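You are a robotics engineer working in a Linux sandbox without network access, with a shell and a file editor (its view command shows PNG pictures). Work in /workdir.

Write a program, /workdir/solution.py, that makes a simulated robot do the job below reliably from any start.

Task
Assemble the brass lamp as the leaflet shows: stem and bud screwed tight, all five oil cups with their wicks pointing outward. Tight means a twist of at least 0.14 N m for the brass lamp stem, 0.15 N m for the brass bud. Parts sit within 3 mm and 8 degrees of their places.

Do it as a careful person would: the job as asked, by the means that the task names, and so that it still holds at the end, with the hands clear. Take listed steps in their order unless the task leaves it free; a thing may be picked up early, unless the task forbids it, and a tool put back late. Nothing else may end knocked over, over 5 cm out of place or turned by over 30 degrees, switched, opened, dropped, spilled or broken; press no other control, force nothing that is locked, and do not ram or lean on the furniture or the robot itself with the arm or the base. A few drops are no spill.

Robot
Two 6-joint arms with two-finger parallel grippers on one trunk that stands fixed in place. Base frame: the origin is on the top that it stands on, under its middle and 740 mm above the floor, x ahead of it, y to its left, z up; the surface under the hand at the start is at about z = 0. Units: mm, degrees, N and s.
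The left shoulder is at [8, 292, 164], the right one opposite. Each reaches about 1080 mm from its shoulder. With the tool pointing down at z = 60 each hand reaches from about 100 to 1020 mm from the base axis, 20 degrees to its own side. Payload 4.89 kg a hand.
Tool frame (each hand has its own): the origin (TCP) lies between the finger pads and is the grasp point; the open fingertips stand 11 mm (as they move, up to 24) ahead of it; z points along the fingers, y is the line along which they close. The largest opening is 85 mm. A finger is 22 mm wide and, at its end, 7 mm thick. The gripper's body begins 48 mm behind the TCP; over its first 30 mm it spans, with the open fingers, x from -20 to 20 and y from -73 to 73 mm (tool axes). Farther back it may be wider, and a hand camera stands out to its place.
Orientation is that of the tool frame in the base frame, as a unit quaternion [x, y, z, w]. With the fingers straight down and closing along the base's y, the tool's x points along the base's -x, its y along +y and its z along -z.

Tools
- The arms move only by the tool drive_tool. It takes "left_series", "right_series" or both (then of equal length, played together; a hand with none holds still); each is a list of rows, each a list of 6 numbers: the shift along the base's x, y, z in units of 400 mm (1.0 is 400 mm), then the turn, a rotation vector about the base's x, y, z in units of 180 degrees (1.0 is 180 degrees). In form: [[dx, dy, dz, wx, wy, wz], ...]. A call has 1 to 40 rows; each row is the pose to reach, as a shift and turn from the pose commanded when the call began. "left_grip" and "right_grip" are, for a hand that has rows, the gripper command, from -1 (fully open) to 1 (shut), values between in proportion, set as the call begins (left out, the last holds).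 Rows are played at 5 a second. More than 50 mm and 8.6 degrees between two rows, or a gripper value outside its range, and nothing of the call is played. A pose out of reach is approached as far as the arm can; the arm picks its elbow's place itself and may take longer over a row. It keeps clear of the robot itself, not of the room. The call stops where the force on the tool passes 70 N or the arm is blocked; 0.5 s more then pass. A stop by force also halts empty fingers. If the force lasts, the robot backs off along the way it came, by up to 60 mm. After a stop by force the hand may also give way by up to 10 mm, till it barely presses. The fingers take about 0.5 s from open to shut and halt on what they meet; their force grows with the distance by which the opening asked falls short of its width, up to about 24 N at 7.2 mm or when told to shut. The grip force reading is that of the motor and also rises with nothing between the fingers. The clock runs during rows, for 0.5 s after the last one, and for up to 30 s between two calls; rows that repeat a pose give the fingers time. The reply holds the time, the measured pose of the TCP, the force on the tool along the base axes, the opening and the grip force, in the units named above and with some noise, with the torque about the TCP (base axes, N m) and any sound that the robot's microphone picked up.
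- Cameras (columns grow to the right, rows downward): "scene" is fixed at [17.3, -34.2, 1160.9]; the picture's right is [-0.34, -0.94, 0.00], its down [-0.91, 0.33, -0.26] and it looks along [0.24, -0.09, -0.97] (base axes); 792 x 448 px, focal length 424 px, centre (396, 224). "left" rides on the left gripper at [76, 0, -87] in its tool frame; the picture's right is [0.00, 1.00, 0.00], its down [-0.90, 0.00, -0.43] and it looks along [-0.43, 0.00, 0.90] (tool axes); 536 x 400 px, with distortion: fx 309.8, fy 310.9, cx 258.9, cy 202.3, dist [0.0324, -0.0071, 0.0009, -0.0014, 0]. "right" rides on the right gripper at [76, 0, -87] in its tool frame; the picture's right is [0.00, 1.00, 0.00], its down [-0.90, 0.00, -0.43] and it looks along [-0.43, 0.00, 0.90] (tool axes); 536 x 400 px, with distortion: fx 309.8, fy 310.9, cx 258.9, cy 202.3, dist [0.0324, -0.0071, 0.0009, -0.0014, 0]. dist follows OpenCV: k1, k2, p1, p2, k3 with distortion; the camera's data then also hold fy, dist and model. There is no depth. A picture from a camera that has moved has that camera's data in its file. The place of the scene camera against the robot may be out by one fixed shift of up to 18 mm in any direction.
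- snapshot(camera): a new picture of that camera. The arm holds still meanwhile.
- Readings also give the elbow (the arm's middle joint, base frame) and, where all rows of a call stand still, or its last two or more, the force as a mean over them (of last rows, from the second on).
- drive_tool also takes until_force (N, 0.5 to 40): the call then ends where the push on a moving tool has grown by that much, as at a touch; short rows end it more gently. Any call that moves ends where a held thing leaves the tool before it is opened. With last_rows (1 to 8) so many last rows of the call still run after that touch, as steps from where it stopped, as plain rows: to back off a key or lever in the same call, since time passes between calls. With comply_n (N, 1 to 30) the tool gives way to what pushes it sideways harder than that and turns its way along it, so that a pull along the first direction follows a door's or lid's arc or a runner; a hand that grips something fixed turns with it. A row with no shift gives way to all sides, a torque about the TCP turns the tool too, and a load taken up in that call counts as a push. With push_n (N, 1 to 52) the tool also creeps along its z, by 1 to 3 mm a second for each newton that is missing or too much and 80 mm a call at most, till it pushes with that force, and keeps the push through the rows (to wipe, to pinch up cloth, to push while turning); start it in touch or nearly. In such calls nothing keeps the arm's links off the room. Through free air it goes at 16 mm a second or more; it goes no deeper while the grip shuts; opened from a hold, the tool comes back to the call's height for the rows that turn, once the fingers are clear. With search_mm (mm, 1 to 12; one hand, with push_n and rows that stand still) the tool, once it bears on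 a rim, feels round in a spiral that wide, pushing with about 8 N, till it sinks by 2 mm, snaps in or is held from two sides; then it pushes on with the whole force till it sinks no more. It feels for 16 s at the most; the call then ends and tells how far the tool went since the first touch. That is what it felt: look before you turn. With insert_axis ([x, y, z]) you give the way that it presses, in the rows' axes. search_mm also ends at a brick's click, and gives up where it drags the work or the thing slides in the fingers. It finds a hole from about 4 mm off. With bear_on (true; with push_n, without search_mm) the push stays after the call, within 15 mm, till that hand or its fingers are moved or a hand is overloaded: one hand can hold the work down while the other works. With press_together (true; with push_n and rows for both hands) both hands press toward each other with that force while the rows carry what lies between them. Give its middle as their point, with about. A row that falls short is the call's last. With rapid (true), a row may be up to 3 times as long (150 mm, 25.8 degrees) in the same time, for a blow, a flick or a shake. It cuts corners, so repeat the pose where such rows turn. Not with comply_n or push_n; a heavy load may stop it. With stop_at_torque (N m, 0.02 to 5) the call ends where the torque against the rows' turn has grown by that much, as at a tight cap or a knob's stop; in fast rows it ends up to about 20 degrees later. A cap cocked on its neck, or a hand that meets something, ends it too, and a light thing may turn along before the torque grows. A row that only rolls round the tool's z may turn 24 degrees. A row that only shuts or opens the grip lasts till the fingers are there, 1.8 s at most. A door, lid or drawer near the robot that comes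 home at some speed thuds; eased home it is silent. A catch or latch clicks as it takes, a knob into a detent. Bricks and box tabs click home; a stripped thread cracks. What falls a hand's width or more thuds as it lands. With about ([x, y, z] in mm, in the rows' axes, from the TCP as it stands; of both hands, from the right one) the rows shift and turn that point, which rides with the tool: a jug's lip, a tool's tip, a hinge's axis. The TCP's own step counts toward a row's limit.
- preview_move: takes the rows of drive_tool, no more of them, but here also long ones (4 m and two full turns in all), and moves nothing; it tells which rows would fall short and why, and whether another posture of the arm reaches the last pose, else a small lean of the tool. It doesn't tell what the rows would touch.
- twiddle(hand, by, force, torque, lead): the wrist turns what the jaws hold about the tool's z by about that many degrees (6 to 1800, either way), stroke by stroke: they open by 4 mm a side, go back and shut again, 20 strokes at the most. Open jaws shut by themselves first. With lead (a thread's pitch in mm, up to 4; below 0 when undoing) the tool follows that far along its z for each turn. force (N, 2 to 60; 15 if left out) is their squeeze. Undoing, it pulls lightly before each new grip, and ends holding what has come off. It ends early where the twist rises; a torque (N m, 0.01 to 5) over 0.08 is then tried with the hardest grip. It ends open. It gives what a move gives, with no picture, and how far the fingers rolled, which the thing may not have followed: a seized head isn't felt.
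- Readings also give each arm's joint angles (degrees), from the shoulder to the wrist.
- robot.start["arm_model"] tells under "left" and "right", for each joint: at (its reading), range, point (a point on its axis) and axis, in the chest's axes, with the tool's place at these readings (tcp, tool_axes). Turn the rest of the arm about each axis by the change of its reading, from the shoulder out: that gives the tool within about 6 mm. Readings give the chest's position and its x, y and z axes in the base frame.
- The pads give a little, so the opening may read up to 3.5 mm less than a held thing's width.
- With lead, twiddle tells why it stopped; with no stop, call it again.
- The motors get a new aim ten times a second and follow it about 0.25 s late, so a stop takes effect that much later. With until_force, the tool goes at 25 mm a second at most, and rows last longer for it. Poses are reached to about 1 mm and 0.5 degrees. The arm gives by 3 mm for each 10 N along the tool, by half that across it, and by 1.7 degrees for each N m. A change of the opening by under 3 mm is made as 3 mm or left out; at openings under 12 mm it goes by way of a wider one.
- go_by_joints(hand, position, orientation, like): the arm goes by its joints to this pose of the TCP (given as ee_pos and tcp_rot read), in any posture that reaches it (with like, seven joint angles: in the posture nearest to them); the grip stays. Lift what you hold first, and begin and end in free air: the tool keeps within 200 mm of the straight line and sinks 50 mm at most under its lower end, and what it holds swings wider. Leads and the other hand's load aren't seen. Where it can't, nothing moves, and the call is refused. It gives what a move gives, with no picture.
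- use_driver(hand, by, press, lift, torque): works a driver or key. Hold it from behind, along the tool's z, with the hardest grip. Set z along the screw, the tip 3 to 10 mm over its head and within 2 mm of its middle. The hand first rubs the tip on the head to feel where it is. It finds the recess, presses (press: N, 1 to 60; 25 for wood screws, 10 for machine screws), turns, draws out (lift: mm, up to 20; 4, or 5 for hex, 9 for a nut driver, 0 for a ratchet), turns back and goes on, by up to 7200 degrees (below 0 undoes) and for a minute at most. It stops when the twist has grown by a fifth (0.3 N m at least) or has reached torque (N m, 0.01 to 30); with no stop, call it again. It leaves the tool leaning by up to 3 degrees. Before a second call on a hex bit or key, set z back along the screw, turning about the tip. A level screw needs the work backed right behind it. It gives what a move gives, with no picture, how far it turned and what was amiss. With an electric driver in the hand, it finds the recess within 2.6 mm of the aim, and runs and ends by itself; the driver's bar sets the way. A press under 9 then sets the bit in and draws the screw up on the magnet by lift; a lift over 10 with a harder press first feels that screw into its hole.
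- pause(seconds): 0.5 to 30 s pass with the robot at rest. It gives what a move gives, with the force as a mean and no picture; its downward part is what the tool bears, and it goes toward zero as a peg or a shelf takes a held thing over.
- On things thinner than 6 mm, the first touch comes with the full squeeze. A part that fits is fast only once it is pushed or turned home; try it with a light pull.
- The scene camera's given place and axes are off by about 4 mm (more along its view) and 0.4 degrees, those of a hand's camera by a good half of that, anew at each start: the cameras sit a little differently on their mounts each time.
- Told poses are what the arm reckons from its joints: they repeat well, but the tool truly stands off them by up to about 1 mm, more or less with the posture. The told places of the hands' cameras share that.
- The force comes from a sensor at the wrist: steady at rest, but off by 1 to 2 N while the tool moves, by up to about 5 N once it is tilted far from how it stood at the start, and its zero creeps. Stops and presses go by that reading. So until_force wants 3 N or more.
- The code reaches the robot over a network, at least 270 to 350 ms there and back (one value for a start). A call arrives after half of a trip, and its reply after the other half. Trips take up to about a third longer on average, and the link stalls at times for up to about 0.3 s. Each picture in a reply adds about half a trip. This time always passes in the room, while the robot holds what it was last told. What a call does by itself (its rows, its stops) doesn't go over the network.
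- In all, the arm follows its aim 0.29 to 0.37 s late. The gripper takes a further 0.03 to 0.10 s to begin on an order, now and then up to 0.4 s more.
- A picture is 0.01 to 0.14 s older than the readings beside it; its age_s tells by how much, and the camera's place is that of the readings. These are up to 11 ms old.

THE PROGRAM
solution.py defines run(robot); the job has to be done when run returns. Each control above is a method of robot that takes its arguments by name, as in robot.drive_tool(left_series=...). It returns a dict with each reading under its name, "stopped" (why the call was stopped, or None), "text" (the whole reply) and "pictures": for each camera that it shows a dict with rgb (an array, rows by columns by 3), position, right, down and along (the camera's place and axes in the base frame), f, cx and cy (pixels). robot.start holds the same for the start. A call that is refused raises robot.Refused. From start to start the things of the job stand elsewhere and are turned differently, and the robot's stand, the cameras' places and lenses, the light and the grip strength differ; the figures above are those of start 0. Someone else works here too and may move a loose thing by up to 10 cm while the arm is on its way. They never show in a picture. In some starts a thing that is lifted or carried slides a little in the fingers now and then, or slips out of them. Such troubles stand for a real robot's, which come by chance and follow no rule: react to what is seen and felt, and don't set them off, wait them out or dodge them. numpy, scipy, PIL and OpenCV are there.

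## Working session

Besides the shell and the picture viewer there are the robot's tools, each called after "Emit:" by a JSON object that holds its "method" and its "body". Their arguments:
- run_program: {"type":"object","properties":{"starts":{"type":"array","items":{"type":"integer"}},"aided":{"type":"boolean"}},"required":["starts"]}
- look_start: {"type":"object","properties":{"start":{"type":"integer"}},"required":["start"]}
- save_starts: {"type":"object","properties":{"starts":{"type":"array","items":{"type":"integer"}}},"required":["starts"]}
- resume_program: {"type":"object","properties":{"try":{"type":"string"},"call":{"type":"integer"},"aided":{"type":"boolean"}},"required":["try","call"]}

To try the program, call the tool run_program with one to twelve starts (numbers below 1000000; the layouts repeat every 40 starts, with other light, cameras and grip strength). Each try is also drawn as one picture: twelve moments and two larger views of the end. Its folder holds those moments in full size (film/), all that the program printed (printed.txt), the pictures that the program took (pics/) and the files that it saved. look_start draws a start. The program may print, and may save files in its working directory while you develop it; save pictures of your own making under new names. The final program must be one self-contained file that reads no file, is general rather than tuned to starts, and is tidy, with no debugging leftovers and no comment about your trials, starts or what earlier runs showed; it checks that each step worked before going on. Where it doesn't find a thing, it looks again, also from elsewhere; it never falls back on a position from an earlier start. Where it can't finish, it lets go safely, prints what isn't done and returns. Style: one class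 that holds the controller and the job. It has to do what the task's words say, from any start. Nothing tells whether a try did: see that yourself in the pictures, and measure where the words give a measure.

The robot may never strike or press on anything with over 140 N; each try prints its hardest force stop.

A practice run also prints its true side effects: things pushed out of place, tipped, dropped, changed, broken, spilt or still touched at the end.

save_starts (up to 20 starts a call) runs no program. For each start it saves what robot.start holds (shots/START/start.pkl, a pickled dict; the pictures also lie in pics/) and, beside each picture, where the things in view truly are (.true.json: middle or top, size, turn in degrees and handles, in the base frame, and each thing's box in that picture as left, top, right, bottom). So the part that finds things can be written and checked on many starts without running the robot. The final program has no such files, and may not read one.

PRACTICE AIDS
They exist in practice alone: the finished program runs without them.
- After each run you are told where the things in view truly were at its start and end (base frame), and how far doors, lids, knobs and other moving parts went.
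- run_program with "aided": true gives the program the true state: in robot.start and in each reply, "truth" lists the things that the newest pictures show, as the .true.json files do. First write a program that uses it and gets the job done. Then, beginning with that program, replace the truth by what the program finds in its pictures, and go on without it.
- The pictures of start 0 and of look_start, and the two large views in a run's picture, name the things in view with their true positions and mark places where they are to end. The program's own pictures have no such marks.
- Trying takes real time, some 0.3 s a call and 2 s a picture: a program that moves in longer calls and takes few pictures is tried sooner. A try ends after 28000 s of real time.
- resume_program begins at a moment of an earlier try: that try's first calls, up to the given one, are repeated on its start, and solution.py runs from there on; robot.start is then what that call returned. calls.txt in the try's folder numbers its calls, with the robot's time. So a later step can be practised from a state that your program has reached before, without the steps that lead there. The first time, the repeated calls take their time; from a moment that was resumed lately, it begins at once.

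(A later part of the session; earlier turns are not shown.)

View /workdir/pics/ov0.png

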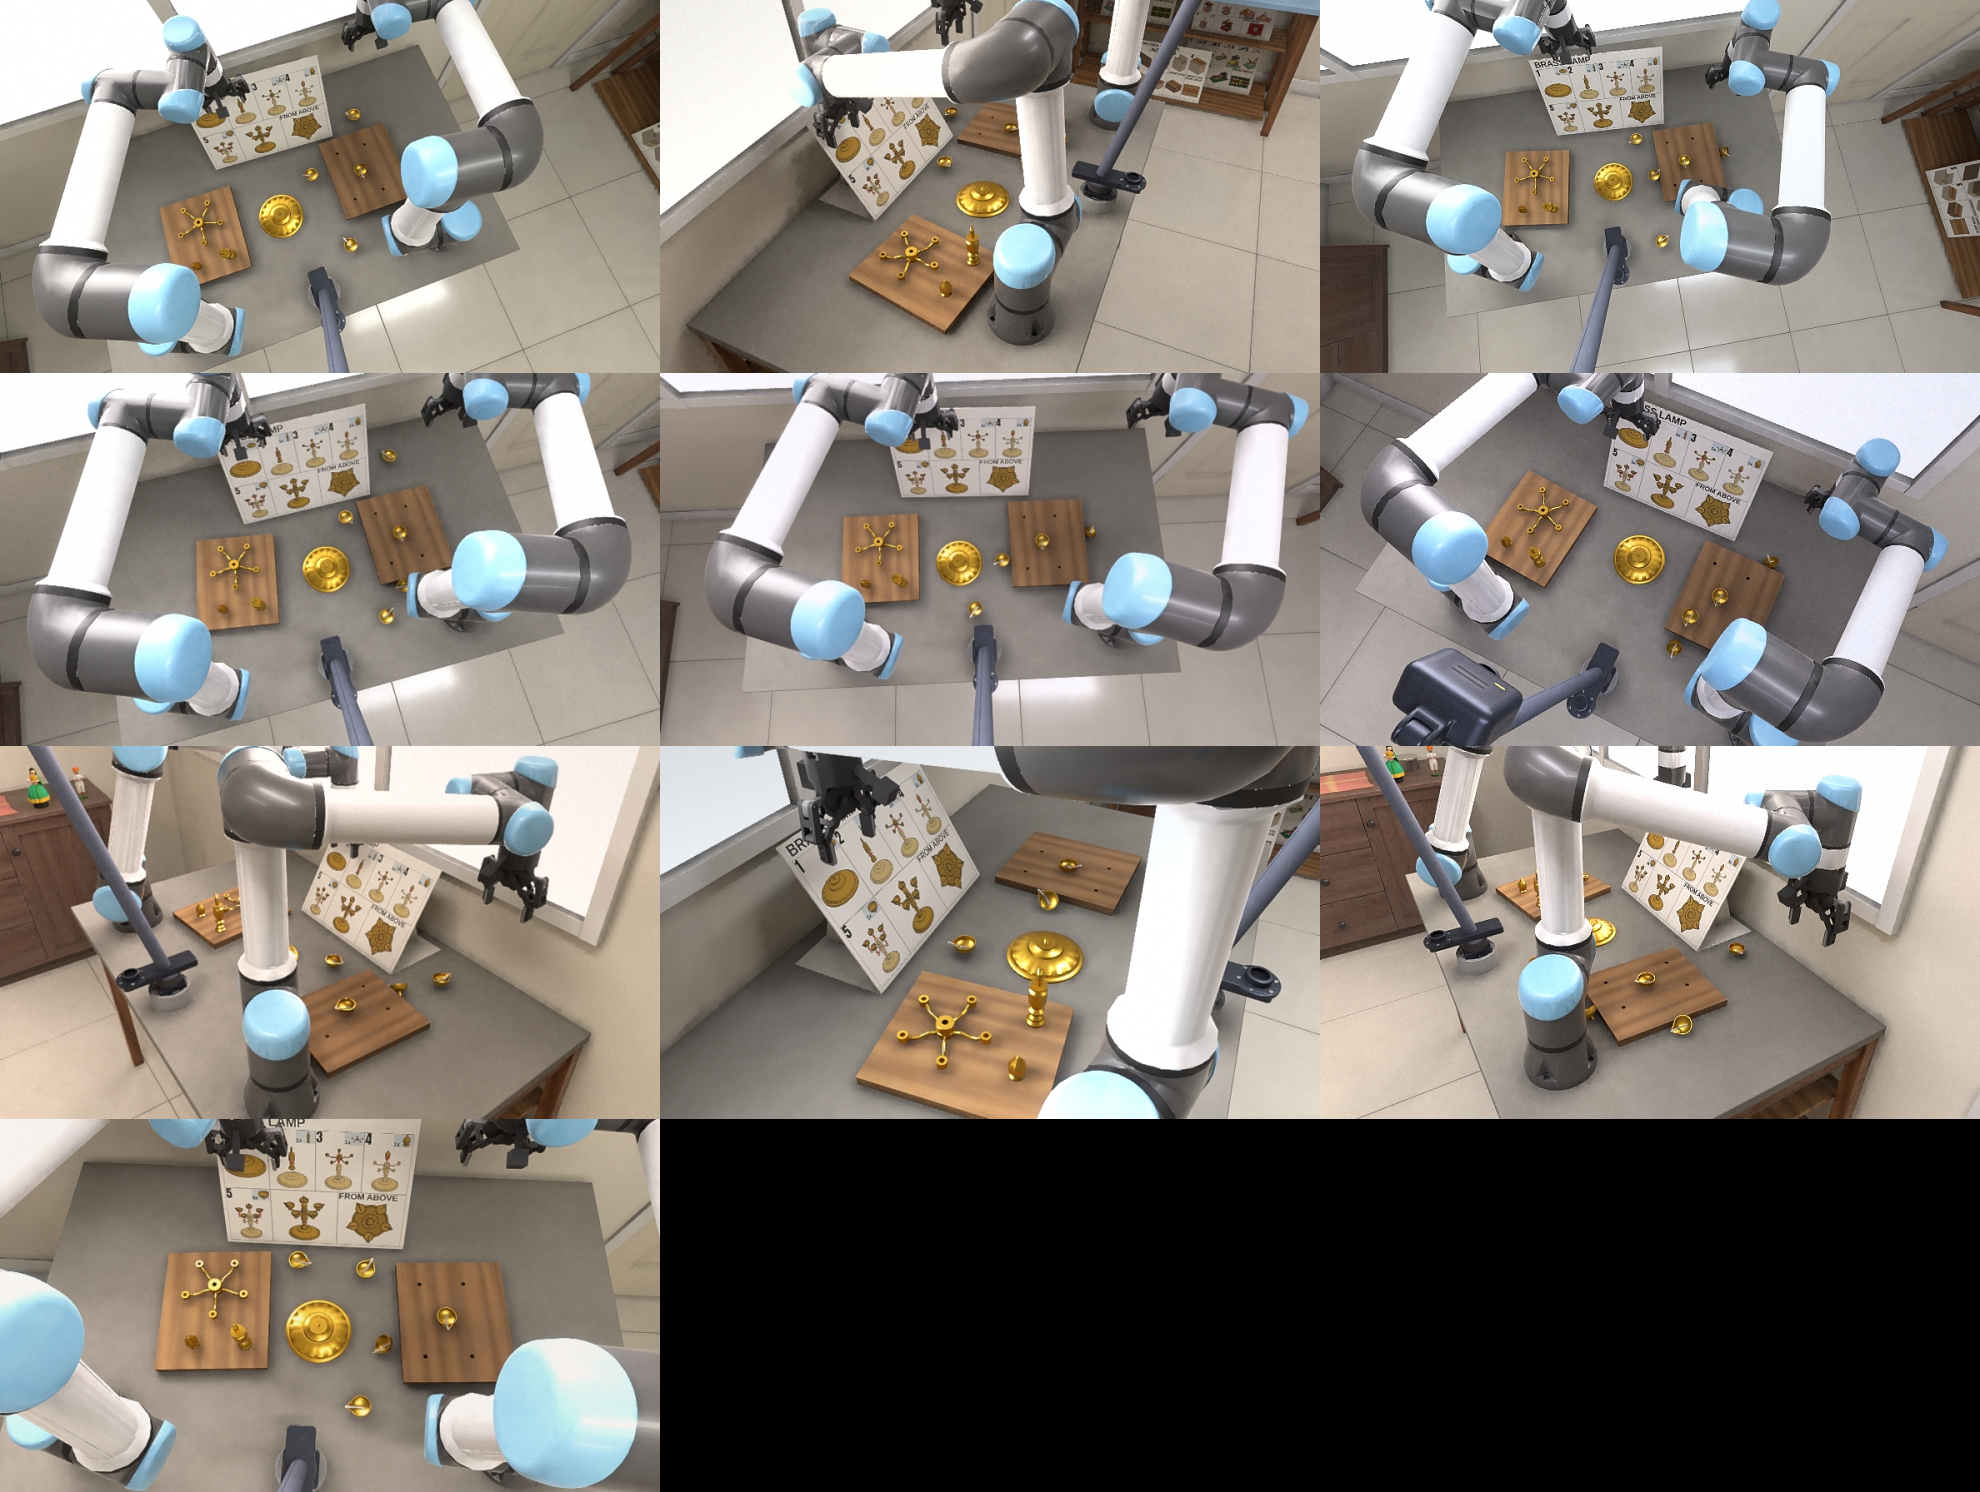

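```bash
cd /workdir; mkdir -p dev; cat > dev/base.py <<'E'
import numpy as np, cv2, json, time, pickle
from scipy.spatial.transform import Rotation as Rot

def down(yaw=0.0, pitch=0.0):
    """tool pointing down, turned about the vertical by yaw; pitch>0 leans the fingers back toward the camera side"""
    return (Rot.from_euler('z', yaw, degrees=True) * Rot.from_euler('y', pitch, degrees=True) * Rot.from_quat([0, 1, 0, 0]))

class Ctl:
    def __init__(s, robot):
        s.r = robot; s.last = robot.start
        s.cmd = {h: (np.array(s.last[h+'_ee_pos']), Rot.from_quat(s.last[h+'_tcp_rot'])) for h in ('left', 'right')}
        s.log = []
    def pose(s, h):
        return np.array(s.last[h+'_ee_pos']), Rot.from_quat(s.last[h+'_tcp_rot'])
    def move(s, h, p, R=None, grip=None, step=45, astep=8, hold=1, **kw):
        p0, R0 = s.cmd[h]
        R = R0 if R is None else R
        p = np.array(p, float)
        w = (R*R0.inv()).as_rotvec(degrees=True)
        n = int(max(1, np.ceil(np.linalg.norm(p-p0)/step), np.ceil(np.linalg.norm(w)/astep)))
        rows = [list((p-p0)*k/n/400)+list(w*k/n/180) for k in range(1, n+1)]
        rows += [rows[-1]]*hold
        a = {h+'_series': rows}
        if grip is not None: a[h+'_grip'] = grip
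        s.last = s.r.drive_tool(**a, **kw)
        s.cmd[h] = (p, R)
        pm, Rm = s.pose(h)
        if s.last['stopped'] or np.linalg.norm(pm-p) > 3: s.cmd[h] = (pm, Rm)
        print(h, 'move', np.round(p, 1), '->', pm, 'ang %.2f' % np.degrees((Rm*R.inv()).magnitude()), 'F', s.last[h+'_contact_force'], 'M', s.last[h+'_moment'], 'op', s.last[h+'_opening'], s.last[h+'_finger_force'], 't', s.last['time'], s.last['stopped'], list(s.last.get('pictures') or []))
        return s.last
    def look(s, h, target, dist, yaw=0, elev=90):
        """camera axis through target; elev is the camera's dip below level"""
        R = down(yaw, -(64.45-elev))
        along = R.apply([-0.4313, 0, 0.9022])
        p = np.array(target)-along*dist-R.apply([76, 0, -87])
        s.move(h, p, R, hold=2)
        return s.snap(h)
    def snap(s, cam):
        r = s.r.snapshot(camera=cam); s.last = r
        s.log.append(dict(cam=cam, **{k: v for k, v in r.items()}))
        return r['pictures'][cam]
    def save(s):
        pickle.dump(s.log, open('log.pkl', 'wb'))
E
cat > dev/e1.py <<'E'
def run(robot):
    c = Ctl(robot)
    T = {}
    for t in robot.start['truth']: T.setdefault(t['name'], []).append(t)
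    print(robot.start['truth'])
    c.move('left', [500, 75, 400])
    print(c.last['text'])
    print([k for k in c.last])
    c.look('left', [590, 0, 133], 330, 0, 45)
    print(c.last['text'])
    c.look('left', [590, 110, 150], 220, 0, 45)
    c.look('left', [590, -110, 150], 220, 0, 45)
    c.look('left', [279, 54, 40], 330, 0, 90)
    c.look('left', [279, 54, 40], 170, 0, 64)
    c.look('left', [279, 54, 40], 330, 0, 64)
    c.look('left', [335, 306, 40], 330, 0, 90)
    c.look('left', [335, 306, 40], 190, -90, 90)
    c.look('left', [210, 239, 100], 220, -90, 64)
    c.look('left', [212, 349, 40], 230, -90, 64)
    c.move('left', [400, 400, 300], down(0))
    c.look('right', [325, -245, 30], 160, 0, 90)
    c.look('right', [325, -245, 30], 160, 0, 64)
    c.look('right', [325, -245, 30], 160, 90, 50)
    c.look('right', [325, -245, 30], 400, 0, 90)
    c.snap('scene')
    c.save()
E
cat dev/base.py dev/e1.py > solution.py
```

```text
(no output)
```

Emit:
{"method": "run_program", "body": {"starts": [0], "aided": true}}

```text
start 0: the program ran to its end; ended at 51 s after 31 calls; force stops 0; side effects: none; picture: runs/004_start0/film.png
truly, at the start (base frame, mm): brass lamp foot middle [279.0, 54.0, 24.0], turned -79.0 degrees; five-armed brass bracket middle [335.0, 306.0, 33.0], turned -91.0 degrees; brass oil cup middle [530.0, -295.0, 15.0], turned 151.0 degrees; brass oil cup middle [113.0, -126.0, 15.0], turned 118.0 degrees; brass oil cup middle [325.0, -245.0, 24.0], turned -90.0 degrees; brass oil cup middle [374.0, -83.0, 15.0], turned 168.0 degrees; brass lamp stem middle [210.0, 239.0, 80.0], turned -91.0 degrees; brass bud middle [212.0, 349.0, 42.0], turned -91.0 degrees; brass lamp leaflet middle [595.0, 1.0, 133.0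], turned -93.0 degrees; oil cup board middle [330.0, -265.0, 10.0], turned -90.0 degrees
truly, at the end (base frame, mm): brass lamp foot middle [279.0, 54.0, 24.0], turned -79.0 degrees; five-armed brass bracket middle [335.0, 306.0, 33.0], turned -91.0 degrees; brass oil cup middle [530.0, -295.0, 15.0], turned 151.0 degrees; brass oil cup middle [113.0, -126.0, 15.0], turned 118.0 degrees; brass oil cup middle [325.0, -245.0, 24.0], turned -90.0 degrees; brass oil cup middle [374.0, -83.0, 15.0], turned 168.0 degrees; brass oil cup middle [44.0, -282.0, 15.0], turned 40.0 degrees; brass lamp stem middle [210.0, 239.0, 80.0], turned -91.0 degrees; brass bud middle [212.0, 349.0, 42.0], turned -91.0 degrees; oil cup board middle [330.0, -265.0, 10.0], turned -90.0 degrees; stem board middle [296.0, 307.0, 16.0], turned -91.0 degrees; brass lamp leaflet middle [595.0, 1.0, 133.0], turned -93.0 degrees
, -0.1, 163.8]
chest axes: [[1.0, 0.0, 0.0], [0.0, 1.0, 0.0], [0.0, 0.0, 1.0]]
['stopped', 'text', 'time', 'left_ee_pos', 'left_tcp_rot', 'left_contact_force', 'left_moment', 'left_opening', 'left_finger_force', 'left_joint angles', 'left_elbow', 'right_ee_pos', 'right_tcp_rot', 'right_contact_force', 'right_moment', 'right_opening', 'right_finger_force', 'right_joint angles', 'right_elbow', "left joints allow a turn about the tool's z of", 'chest position', 'chest axes', 'truth', 'pictures']
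left move [457.3   0.  309.6] -> [4.570e+02 1.000e-01 3.102e+02] ang 0.16 F [-0.7, 0.5, -0.6] M [-0.06, -0.09, -0.04] op 85.3 0.0 t 3.7 None []
taken
left move [535.1 110.  248.8] -> [534.6 110.4 249.2] ang 0.16 F [-1.1, -0.1, -0.3] M [0.01, -0.13, -0.01] op 85.3 0.0 t 6.5 None []
left move [ 535.1 -110.   248.8] -> [ 534.8 -110.3  248.6] ang 0.16 F [-0.9, 0.4, -0.4] M [-0.07, -0.1, -0.03] op 85.3 0.0 t 9.4 None []
left move [310.   54.  258.7] -> [310.   54.4 259. ] ang 0.16 F [3.0, -0.8, 0.2] M [0.13, 0.33, -0.06] op 85.3 0.1 t 12.8 None []
left move [281.2  54.  106.4] -> [281.3  54.4 107.3] ang 0.34 F [0.1, -0.4, 0.1] M [0.06, 0.02, 0.01] op 85.3 0.1 t 15.6 None []
left move [211.   54.  250.2] -> [211.6  54.4 250.3] ang 0.28 F [0.2, -0.3, -0.7] M [0.06, 0.01, 0.0] op 85.3 0.0 t 18.3 None []
left move [366.  306.  258.7] -> [366.2 306.5 259.1] ang 0.19 F [2.0, -0.7, 0.6] M [0.09, 0.18, -0.03] op 85.3 0.0 t 21.7 None []
left move [335.  275.  118.7] -> [335.2 275.3 119.2] ang 0.17 F [1.6, -0.6, 0.3] M [0.02, 0.2, 0.12] op 85.3 0.1 t 26.1 None []
left move [210.  258.8 211.3] -> [210.  258.7 211.7] ang 0.30 F [0.0, 0.3, -0.4] M [-0.03, 0.01, -0.01] op 85.3 0.0 t 28.8 None []
left move [212.  373.1 160.3] -> [210.8 295.5 195.4] ang 0.23 F [0.1, -0.5, -0.1] M [0.07, 0.03, -0.01] op 85.3 0.1 t 30.8 None []
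left move [400. 400. 300.] -> [399.8 400.  299.4] ang 0.36 F [-0.2, -0.3, -0.2] M [0.06, -0.03, -0.02] op 85.3 0.1 t 34.9 None []
right move [ 356.  -245.    78.7] -> [ 355.6 -245.2   79.2] ang 0.23 F [1.5, -0.7, 0.5] M [0.14, 0.16, 0.0] op 85.3 0.0 t 38.0 None []
right move [ 331.5 -245.    87.4] -> [ 331.6 -245.    88.1] ang 0.16 F [0.4, -0.1, 0.7] M [0.01, 0.05, -0.01] op 85.3 0.0 t 40.7 None []
right move [ 325.  -252.5   87.3] -> [ 325.  -252.    87.2] ang 0.08 F [0.5, -0.9, -0.2] M [0.13, 0.09, 0.03] op 85.3 0.0 t 45.0 None []
right move [ 356.  -245.   318.7] -> [ 355.7 -245.2  319.1] ang 0.23 F [1.3, -0.5, -0.1] M [0.12, 0.17, 0.0] op 85.3 0.0 t 49.6 None []
```

```bash
cd /workdir/runs/004_start0; ls . pics; head -c 6000 printed.txt | tail -c 3800; cat calls.txt | head -8 | cut -c1-300
```

```text
.:
calls.txt
film
film.png
log.pkl
pics
printed.txt
solution.py

pics:
000_left.json
000_left.png
000_right.json
000_right.png
000_scene.json
000_scene.png
003_left.json
003_left.png
006_left.json
006_left.png
008_left.json
008_left.png
011_left.json
011_left.png
013_left.json
013_left.png
016_left.json
016_left.png
018_left.json
018_left.png
021_left.json
021_left.png
023_left.json
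023_left.png
025_left.json
025_left.png
030_right.json
030_right.png
032_right.json
032_right.png
035_right.json
035_right.png
037_right.json
037_right.png
038_scene.json
038_scene.png
.0, 80.0], 'size': [30.0, 30.0, 120.0], 'yaw': -91.0, 'tilt': 0, 'foot_top_z': [20.0, 141.0]}, {'name': 'brass bud', 'centre': [212.0, 349.0, 42.0], 'size': [26.0, 26.0, 44.0], 'yaw': -91.0, 'tilt': 0, 'foot_top_z': [20.0, 64.0]}, {'name': 'brass lamp leaflet', 'centre': [595.0, 1.0, 133.0], 'size': [420.0, 193.0, 265.0], 'yaw': -93.0, 'tilt': 0, 'foot_top_z': [0.0, 265.0]}, {'name': 'oil cup board', 'centre': [330.0, -265.0, 10.0], 'size': [240.0, 280.0, 20.0], 'yaw': -90.0, 'tilt': 0, 'foot_top_z': [0.0, 20.0]}]
left move [500.  75. 400.] -> [500.   75.2 400.1] ang 0.00 F [0.2, 0.0, -0.5] M [0.01, 0.02, -0.01] op 85.3 0.0 t 1.7 None []
time: 1.7
left_ee_pos: [500.0, 75.2, 400.1]
left_tcp_rot: [0.0, 1.0, 0.0, 0.0]
left_contact_force: [0.2, 0.0, -0.5]
left_moment: [0.01, 0.02, -0.01]
left_opening: 85.3
left_finger_force: 0.0
left_joint angles: [24.2, 7.4, 0.0, 74.3, 81.7, 90.0, 24.2]
left_elbow: [107.0, 390.9, 586.2]
right_ee_pos: [616.5, -355.7, 281.8]
right_tcp_rot: [0.0, 1.0, 0.0, 0.0]
right_contact_force: [0.3, 0.3, 0.0]
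right_moment: [-0.05, 0.05, 0.0]
right_opening: 85.3
right_finger_force: 0.1
right_joint angles: [-7.2, 7.7, 0.0, 91.3, 98.9, 90.0, -7.3]
right_elbow: [117.0, -419.8, 584.9]
left joints allow a turn about the tool's z of: [200.0, -150.0]
chest position: [-0.1, -0.1, 163.8]
chest axes: [[1.0, 0.0, 0.0], [0.0, 1.0, 0.0], [0.0, 0.0, 1.0]]
['stopped', 'text', 'time', 'left_ee_pos', 'left_tcp_rot', 'left_contact_force', 'left_moment', 'left_opening', 'left_finger_force', 'left_joint angles', 'left_elbow', 'right_ee_pos', 'right_tcp_rot', 'right_contact_force', 'right_moment', 'right_opening', 'right_finger_force', 'right_joint angles', 'right_elbow', "left joints allow a turn about the tool's z of", 'chest position', 'chest axes', 'truth', 'pictures']
left move [457.3   0.  309.6] -> [4.570e+02 1.000e-01 3.102e+02] ang 0.16 F [-0.7, 0.5, -0.6] M [-0.06, -0.09, -0.04] op 85.3 0.0 t 3.7 None []
taken
left move [535.1 110.  248.8] -> [534.6 110.4 249.2] ang 0.16 F [-1.1, -0.1, -0.3] M [0.01, -0.13, -0.01] op 85.3 0.0 t 6.5 None []
left move [ 535.1 -110.   248.8] -> [ 534.8 -110.3  248.6] ang 0.16 F [-0.9, 0.4, -0.4] M [-0.07, -0.1, -0.03] op 85.3 0.0 t 9.4 None []
left move [310.   54.  258.7] -> [310.   54.4 259. ] ang 0.16 F [3.0, -0.8, 0.2] M [0.13, 0.33, -0.06] op 85.3 0.1 t 12.8 None []
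left move [281.2  54.  106.4] -> [281.3  54.4 107.3] ang 0.34 F [0.1, -0.4, 0.1] M [0.06, 0.02, 0.01] op 85.3 0.1 t 15.6 None []
left move [211.   54.  250.2] -> [211.6  54.4 250.3] ang 0.28 F [0.2, -0.3, -0.7] M [0.06, 0.01, 0.0] op 85.3 0.0 t 18.3 None []
left move [366.  306.  258.7] -> [366.2 306.5 259.1] ang 0.19 F [2.0, -0.7, 0.6] M [0.09, 0.18, -0.03] op 85.3 0.0 t 21.7 None []
left move [335.  275.  118.7] -> [335.2 275.3 119.2] ang 0.17 F [1.6, -0.6, 0.3] M [0.02, 0.2, 0.12] op 85.3 0.1 t 26.1 None []
left move [210.  258.8 211.3] -> [210.  258.7 211.7] ang 0.30 F [0.0, 0.3, -0.4] M [-0.03, 0.01, -0.01] op 85.3 0.0 t 28.8 None []
left move [212.  373.1 160.3] -> [210.8 295.5 195.4] ang 0.23 F [0.1, -0.5, -0.1] M [0.07, 0.03, -0.01] op 85.3 0.1 t 30.8 None []
left move [400. 400. 300.] -> [399.8 400.  299.4] ang 0.36 F [-0.2, -0.3, -0.2] M [0.06, -0.03, -0.02] op 85.3 0.1 t 34.9 None []
right move [ 356.  -245.    78.7] -> [ 355.6 -245.2   79.2] ang 0.23 F [1.5, -0.7, 0.5] M [0.14, 0.16, 0.0] op 85.3 0.0 t 38.0 None []
right move [ 331.5 -245.    87.4] -> [ 331.6 -245.    88.1] ang 0.16 F [0.4, -0.1, 0.7] M [0.01, 0.05, -0.01] op 85.3 0.0 t 40.7 None []
right move [ 325.  -252.5   87.3] -> [ 325.  -252.    87.2] ang 0.08 F [0.5, -0.9, -0.2] M [0.13, 0.09, 0.03] op 85.3 0.0 t 45.0 None []
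right move [ 356.  -245.   318.7] -> [ 355.7 -245.2  319.1] ang 0.23 F [1.3, -0.5, -0.1] M [0.12, 0.17, 0.0] op 85.3 0.0 t 49.6 None []
1 1.7 s drive_tool
2 3.7 s drive_tool
3 4.1 s snapshot
4 6.5 s drive_tool
5 6.8 s snapshot
6 9.4 s drive_tool
7 9.8 s snapshot
8 12.8 s drive_tool
```

```bash
cd /workdir; cat > dev/mont.py <<'E'
import sys,cv2,numpy as np
def mont(ims,cols,out,scale=1.0,labels=None):
    a=[]
    for i,im in enumerate(ims):
        im=cv2.resize(im,None,fx=scale,fy=scale,interpolation=cv2.INTER_CUBIC if scale>=1 else cv2.INTER_AREA)
        if labels: cv2.putText(im,str(labels[i]),(4,16),0,0.55,(255,0,255),2)
        a.append(im)
    h=max(i.shape[0] for i in a);w=max(i.shape[1] for i in a)
    a=[cv2.copyMakeBorder(i,0,h-i.shape[0],0,w-i.shape[1],cv2.BORDER_CONSTANT) for i in a]
    while len(a)%cols: a.append(np.zeros_like(a[0]))
    cv2.imwrite(out,np.vstack([np.hstack(a[r:r+cols]) for r in range(0,len(a),cols)]))
if __name__=='__main__':
    out,cols,scale,rot=sys.argv[1],int(sys.argv[2]),float(sys.argv[3]),int(sys.argv[4])
    ims=[cv2.imread(f) for f in sys.argv[5:]]
    if rot: ims=[cv2.rotate(i,cv2.ROTATE_180) for i in ims]
    mont(ims,cols,out,scale,[f.split('/')[-1][:-4] for f in sys.argv[5:]])
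E
P=runs/004_start0/pics; python3 dev/mont.py pics/a.png 2 1.7 1 $P/006_left.png $P/008_left.png; python3 dev/mont.py pics/b.png 3 1.2 1 $P/013_left.png $P/021_left.png $P/023_left.png $P/030_right.png $P/032_right.png $P/035_right.png
```

```text
(no output)
```

View /workdir/pics/a.png

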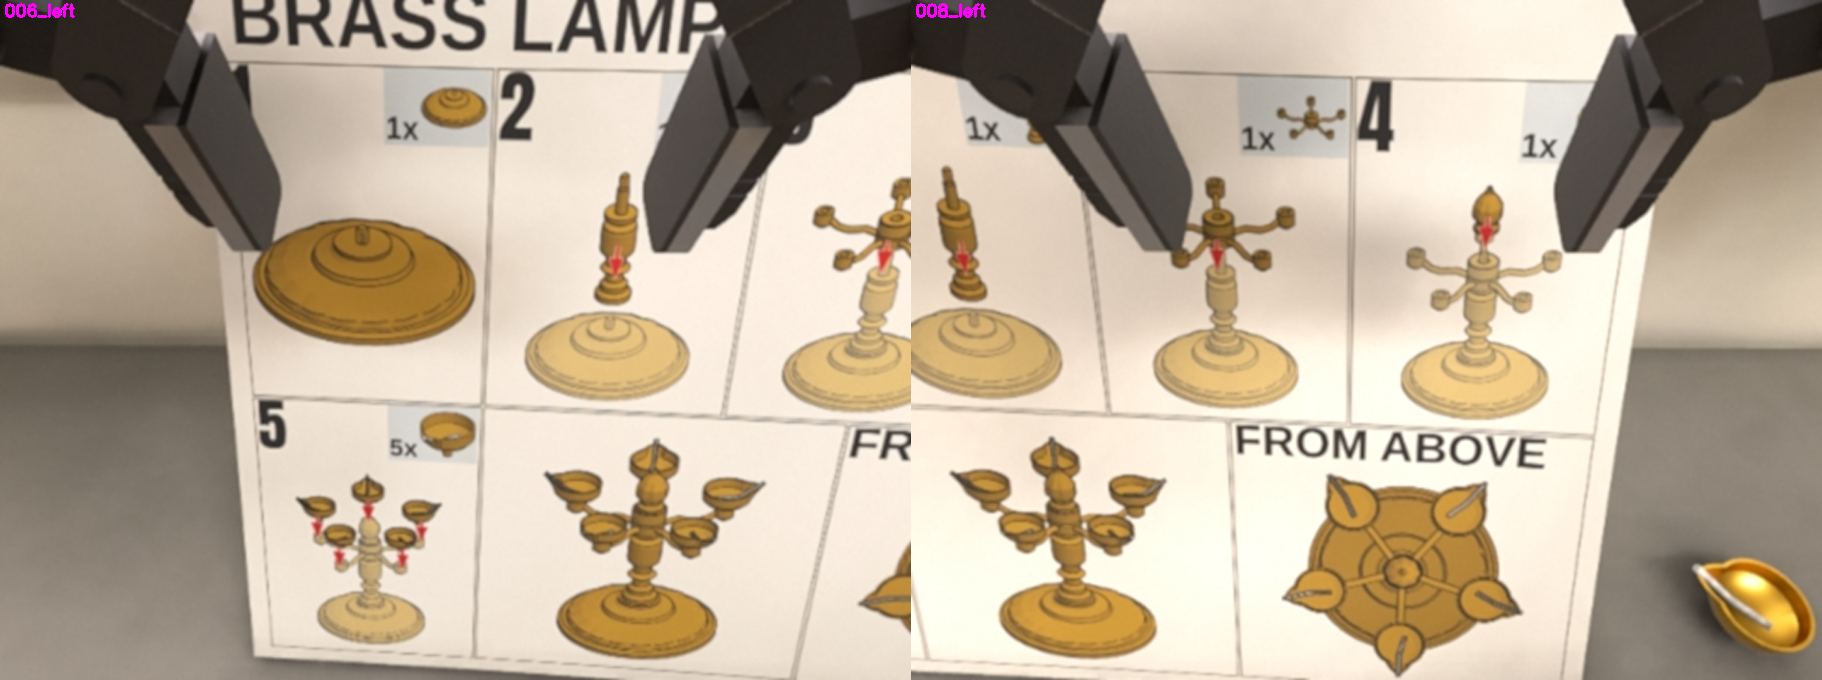

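View /workdir/pics/b.png

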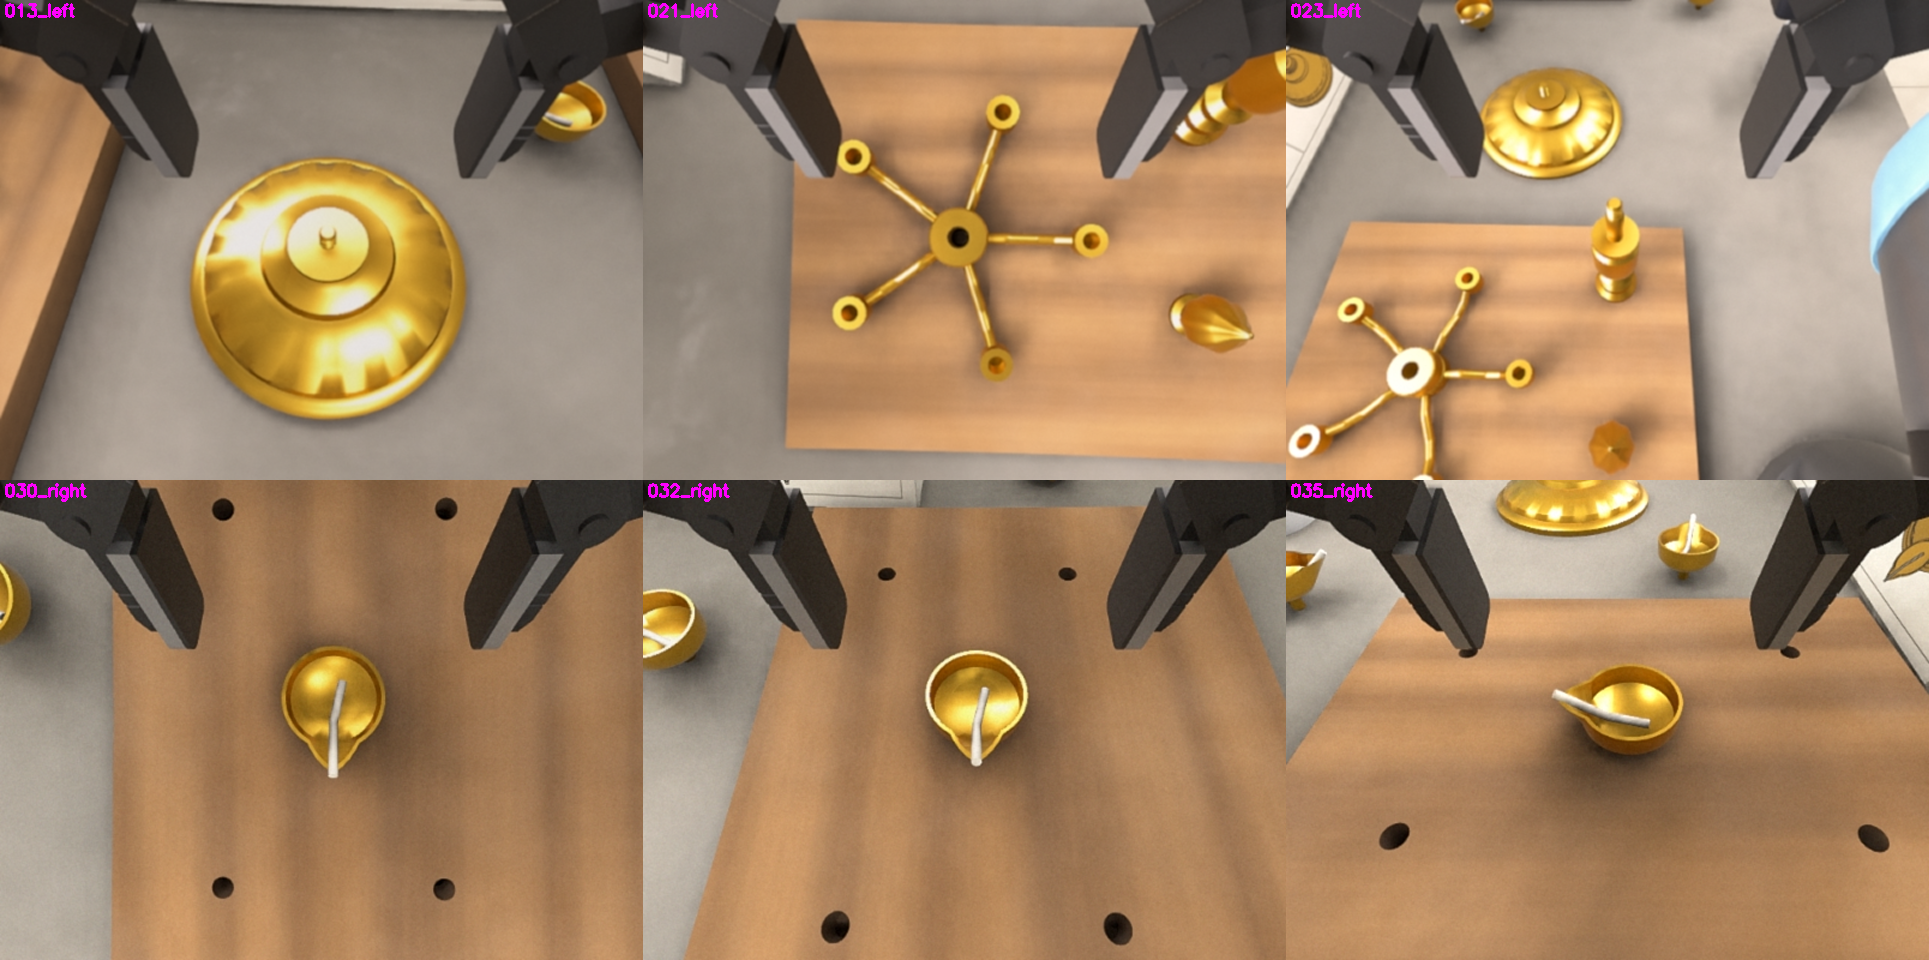

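```bash
cd /workdir; python3 - <<'E'
import json,pickle,numpy as np
seen=set()
for s in range(40):
    for t in json.load(open(f'shots/{s}/pics/000_scene.true.json'))['things']:
        k=(t['name'],tuple(t['size']),t['tilt'],tuple(t['foot_top_z']))
        if k not in seen: seen.add(k); print(s,{a:b for a,b in t.items() if a!='box'})
for s in range(0,40,5):
    st=pickle.load(open(f'shots/{s}/start.pkl','rb'))
    for h in ('left','right'):
        from scipy.spatial.transform import Rotation as Rot
        R=Rot.from_quat(st[h+'_tcp_rot']);p=st['pictures'][h]
        print(s,h,np.round(R.inv().apply(p['position']-st[h+'_ee_pos']),1),np.round(R.inv().apply(p['along']),4),np.round(R.inv().apply(p['right']),4),p['f'],p['fy'],p['cx'],p['cy'],p['dist'])
E
python3 dev/mont.py pics/a.png 2 1.0 1 runs/004_start0/pics/003_left.png runs/004_start0/pics/025_left.png runs/004_start0/pics/018_left.png runs/004_start0/pics/037_right.png
```

```text
0 {'name': 'brass lamp foot', 'centre': [279.0, 54.0, 24.0], 'size': [148.0, 148.0, 47.0], 'yaw': -79.0, 'tilt': 0, 'foot_top_z': [0.0, 47.0]}
0 {'name': 'five-armed brass bracket', 'centre': [335.0, 306.0, 33.0], 'size': [146.0, 139.0, 26.0], 'yaw': -91.0, 'tilt': 0, 'foot_top_z': [20.0, 46.0]}
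0 {'name': 'brass oil cup', 'centre': [530.0, -295.0, 15.0], 'size': [42.0, 51.0, 29.0], 'yaw': 151.0, 'tilt': 0, 'foot_top_z': [0.0, 29.0]}
0 {'name': 'brass oil cup', 'centre': [325.0, -245.0, 24.0], 'size': [42.0, 51.0, 29.0], 'yaw': -90.0, 'tilt': 0, 'foot_top_z': [9.0, 38.0]}
0 {'name': 'brass lamp stem', 'centre': [210.0, 239.0, 80.0], 'size': [30.0, 30.0, 120.0], 'yaw': -91.0, 'tilt': 0, 'foot_top_z': [20.0, 141.0]}
0 {'name': 'brass bud', 'centre': [212.0, 349.0, 42.0], 'size': [26.0, 26.0, 44.0], 'yaw': -91.0, 'tilt': 0, 'foot_top_z': [20.0, 64.0]}
0 {'name': 'brass lamp leaflet', 'centre': [595.0, 1.0, 133.0], 'size': [420.0, 193.0, 265.0], 'yaw': -93.0, 'tilt': 0, 'foot_top_z': [0.0, 265.0]}
0 {'name': 'oil cup board', 'centre': [330.0, -265.0, 10.0], 'size': [240.0, 280.0, 20.0], 'yaw': -90.0, 'tilt': 0, 'foot_top_z': [0.0, 20.0]}
1 {'name': 'stem board', 'centre': [309.0, 391.0, 16.0], 'size': [240.0, 280.0, 32.0], 'yaw': -99.0, 'tilt': 0, 'foot_top_z': [0.0, 32.0]}
2 {'name': 'brass oil cup', 'centre': [297.0, -453.0, 9.0], 'size': [42.0, 51.0, 29.0], 'yaw': -39.0, 'tilt': 47, 'foot_top_z': [-23.0, 40.0]}
5 {'name': 'brass oil cup', 'centre': [486.0, -288.0, 9.0], 'size': [42.0, 51.0, 29.0], 'yaw': 127.0, 'tilt': 47, 'foot_top_z': [-21.0, 38.0]}
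6 {'name': 'brass oil cup', 'centre': [466.0, -320.0, 10.0], 'size': [42.0, 51.0, 29.0], 'yaw': -164.0, 'tilt': 47, 'foot_top_z': [-23.0, 43.0]}
7 {'name': 'brass oil cup', 'centre': [330.0, -173.0, 14.0], 'size': [42.0, 51.0, 29.0], 'yaw': 52.0, 'tilt': 47, 'foot_top_z': [-19.0, 47.0]}
8 {'name': 'brass oil cup', 'centre': [330.0, -467.0, 9.0], 'size': [42.0, 51.0, 29.0], 'yaw': -88.0, 'tilt': 47, 'foot_top_z': [-25.0, 43.0]}
10 {'name': 'brass oil cup', 'centre': [450.0, -219.0, 12.0], 'size': [42.0, 51.0, 29.0], 'yaw': 61.0, 'tilt': 47, 'foot_top_z': [-16.0, 41.0]}
10 {'name': 'brass oil cup', 'centre': [485.0, -363.0, 15.0], 'size': [42.0, 51.0, 29.0], 'yaw': -62.0, 'tilt': 47, 'foot_top_z': [-19.0, 49.0]}
13 {'name': 'brass oil cup', 'centre': [503.0, -424.0, 15.0], 'size': [42.0, 51.0, 29.0], 'yaw': -99.0, 'tilt': 47, 'foot_top_z': [-16.0, 46.0]}
15 {'name': 'brass oil cup', 'centre': [302.0, -177.0, 9.0], 'size': [42.0, 51.0, 29.0], 'yaw': -104.0, 'tilt': 47, 'foot_top_z': [-24.0, 41.0]}
26 {'name': 'brass oil cup', 'centre': [308.0, -168.0, 11.0], 'size': [42.0, 51.0, 29.0], 'yaw': 106.0, 'tilt': 47, 'foot_top_z': [-18.0, 40.0]}
32 {'name': 'brass oil cup', 'centre': [496.0, -246.0, 9.0], 'size': [42.0, 51.0, 29.0], 'yaw': 43.0, 'tilt': 47, 'foot_top_z': [-21.0, 39.0]}
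0 left [ 75.1   0.9 -86.2] [-4.313e-01 -3.000e-04  9.022e-01] [3.e-04 1.e+00 4.e-04] 309.8 310.9 258.9 202.3 [ 0.0324 -0.0071  0.0009 -0.0014  0.    ]
0 right [ 75.9  -0.5 -87.2] [-4.307e-01  1.000e-04  9.024e-01] [6.e-04 1.e+00 1.e-04] 309.8 310.9 258.9 202.3 [ 0.0324 -0.0071  0.0009 -0.0014  0.    ]
5 left [ 76.1   0.7 -86.5] [-4.304e-01  2.000e-04  9.027e-01] [9.e-04 1.e+00 2.e-04] 309.8 310.9 258.9 202.3 [ 0.0324 -0.0071  0.0009 -0.0014  0.    ]
5 right [ 75.4  -0.2 -87. ] [-0.4303  0.      0.9026] [2.e-04 1.e+00 1.e-04] 309.8 310.9 258.9 202.3 [ 0.0324 -0.0071  0.0009 -0.0014  0.    ]
10 left [ 75.5  -1.3 -85.8] [-0.4287  0.0017  0.9035] [ 8.0e-04  1.0e+00 -1.5e-03] 309.8 310.9 258.9 202.3 [ 0.0324 -0.0071  0.0009 -0.0014  0.    ]
10 right [ 75.7   0.5 -87.2] [-0.43    0.0023  0.9028] [ 0.0021  1.     -0.0015] 309.8 310.9 258.9 202.3 [ 0.0324 -0.0071  0.0009 -0.0014  0.    ]
15 left [ 76.8  -0.1 -86.3] [-0.4321  0.0014  0.9019] [ 1.0e-04  1.0e+00 -1.4e-03] 309.8 310.9 258.9 202.3 [ 0.0324 -0.0071  0.0009 -0.0014  0.    ]
15 right [ 75.4   0.5 -87.1] [-0.4302  0.0025  0.9028] [ 8.0e-04  1.0e+00 -2.4e-03] 309.8 310.9 258.9 202.3 [ 0.0324 -0.0071  0.0009 -0.0014  0.    ]
20 left [ 76.6  -0.6 -86.1] [-0.4307 -0.0012  0.9025] [-3.0e-04  1.0e+00  1.1e-03] 309.8 310.9 258.9 202.3 [ 0.0324 -0.0071  0.0009 -0.0014  0.    ]
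20 right [ 75.3   0.3 -87.6] [-4.294e-01 -8.000e-04  9.032e-01] [-7.e-04  1.e+00  6.e-04] 309.8 310.9 258.9 202.3 [ 0.0324 -0.0071  0.0009 -0.0014  0.    ]
25 left [ 76.8   0.4 -86.2] [-0.4311 -0.0012  0.9023] [-7.e-04  1.e+00  9.e-04] 309.8 310.9 258.9 202.3 [ 0.0324 -0.0071  0.0009 -0.0014  0.    ]
25 right [ 75.3   0.2 -87. ] [-4.304e-01 -4.000e-04  9.027e-01] [0.0011 1.     0.0011] 309.8 310.9 258.9 202.3 [ 0.0324 -0.0071  0.0009 -0.0014  0.    ]
30 left [ 76.4   1.  -86.2] [-0.4301 -0.0011  0.9028] [0.     1.     0.0013] 309.8 310.9 258.9 202.3 [ 0.0324 -0.0071  0.0009 -0.0014  0.    ]
30 right [ 75.6  -0.3 -87. ] [-4.311e-01 -6.000e-04  9.023e-01] [6.e-04 1.e+00 1.e-03] 309.8 310.9 258.9 202.3 [ 0.0324 -0.0071  0.0009 -0.0014  0.    ]
35 left [ 74.9  -0.6 -85.9] [-4.318e-01  1.000e-04  9.020e-01] [1.2e-03 1.0e+00 4.0e-04] 309.8 310.9 258.9 202.3 [ 0.0324 -0.0071  0.0009 -0.0014  0.    ]
35 right [ 76.1   0.3 -86.9] [-4.322e-01  7.000e-04  9.018e-01] [1.7e-03 1.0e+00 1.0e-04] 309.8 310.9 258.9 202.3 [ 0.0324 -0.0071  0.0009 -0.0014  0.    ]
```

View /workdir/pics/a.png

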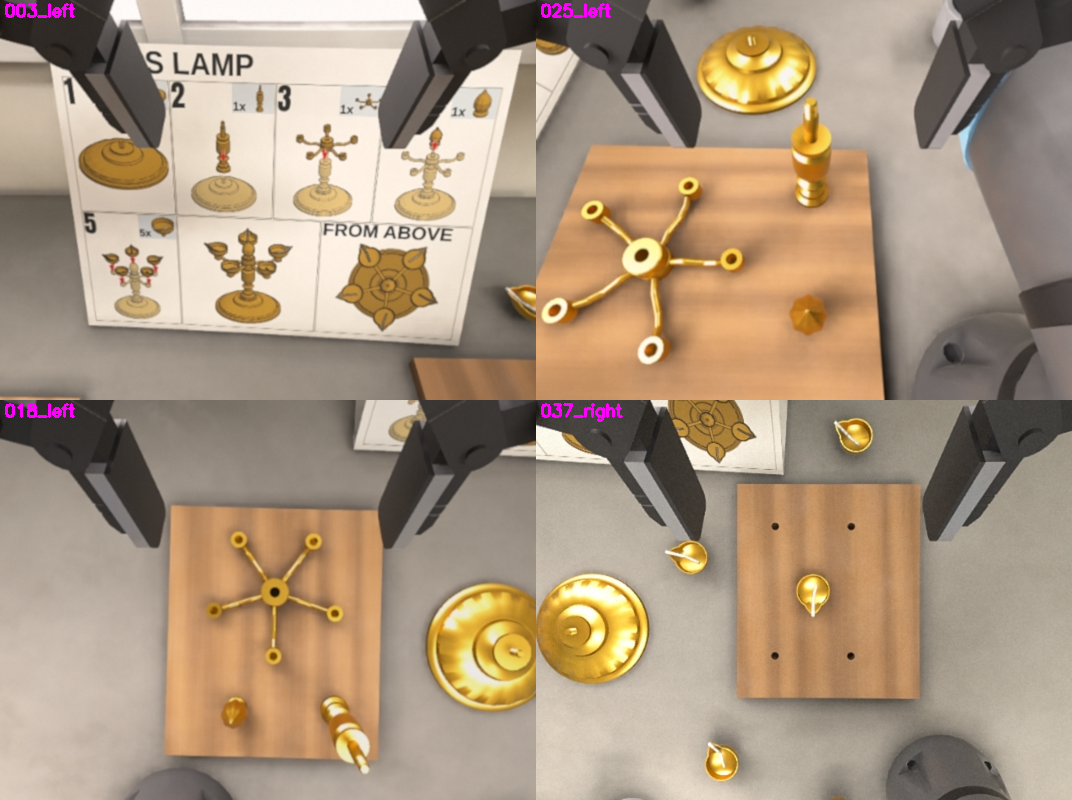

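```bash
cd /workdir; cat > dev/e2.py <<'E'
def g(w): return 1-2*w/85
def run(robot):
    c = Ctl(robot)
    c.move('left', [400, 350, 320])
    c.move('right', [400, -300, 300])
    # fingertip offsets by touch on the cup board
    for w in (85, 60, 42, 26):
        c.move('right', [390, -330, 55], grip=g(w), hold=3)
        c.move('right', [390, -330, 25], step=3, until_force=4, hold=0)
        c.last = robot.pause(seconds=1); print('touch', w, c.last['right_ee_pos'], c.last['right_contact_force'], c.last['right_opening'])
        c.cmd['right'] = c.pose('right')
    c.move('right', [350, -250, 250], grip=-1)
    c.look('right', [279, 54, 30], 200, 90, 25)
    c.look('right', [279, 54, 40], 150, 90, 35)
    c.move('right', [300, -100, 250])
    c.look('right', [210, 239, 80], 160, 110, 20)
    c.look('right', [335, 306, 35], 170, 80, 28)
    c.move('right', [300, 100, 250])
    c.move('right', [300, -200, 300])
    # stem
    c.move('left', [210, 239, 220], down(0), grip=g(55))
    c.move('left', [210, 239, 110], step=20)
    c.snap('left')
    c.move('left', [210, 239, 110], grip=1, hold=4)
    c.snap('left')
    c.move('left', [210, 239, 140], step=8)
    c.move('left', [300, 100, 320])
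    c.snap('left')
    c.look('right', [300, 100, 265], 150, 90, 0)
    c.look('right', [300, 100, 235], 150, 90, -20)
    c.move('right', [300, -250, 300], down(0))
    c.move('left', [279, 54, 150], hold=3)
    c.snap('left')
    c.move('left', [279, 54, 120], step=2, until_force=4, hold=0)
    c.last = robot.pause(seconds=1); print(c.last['text']); c.cmd['left'] = c.pose('left')
    c.snap('left')
    c.save()
E
cat dev/base.py dev/e2.py > solution.py
```

```text
(no output)
```

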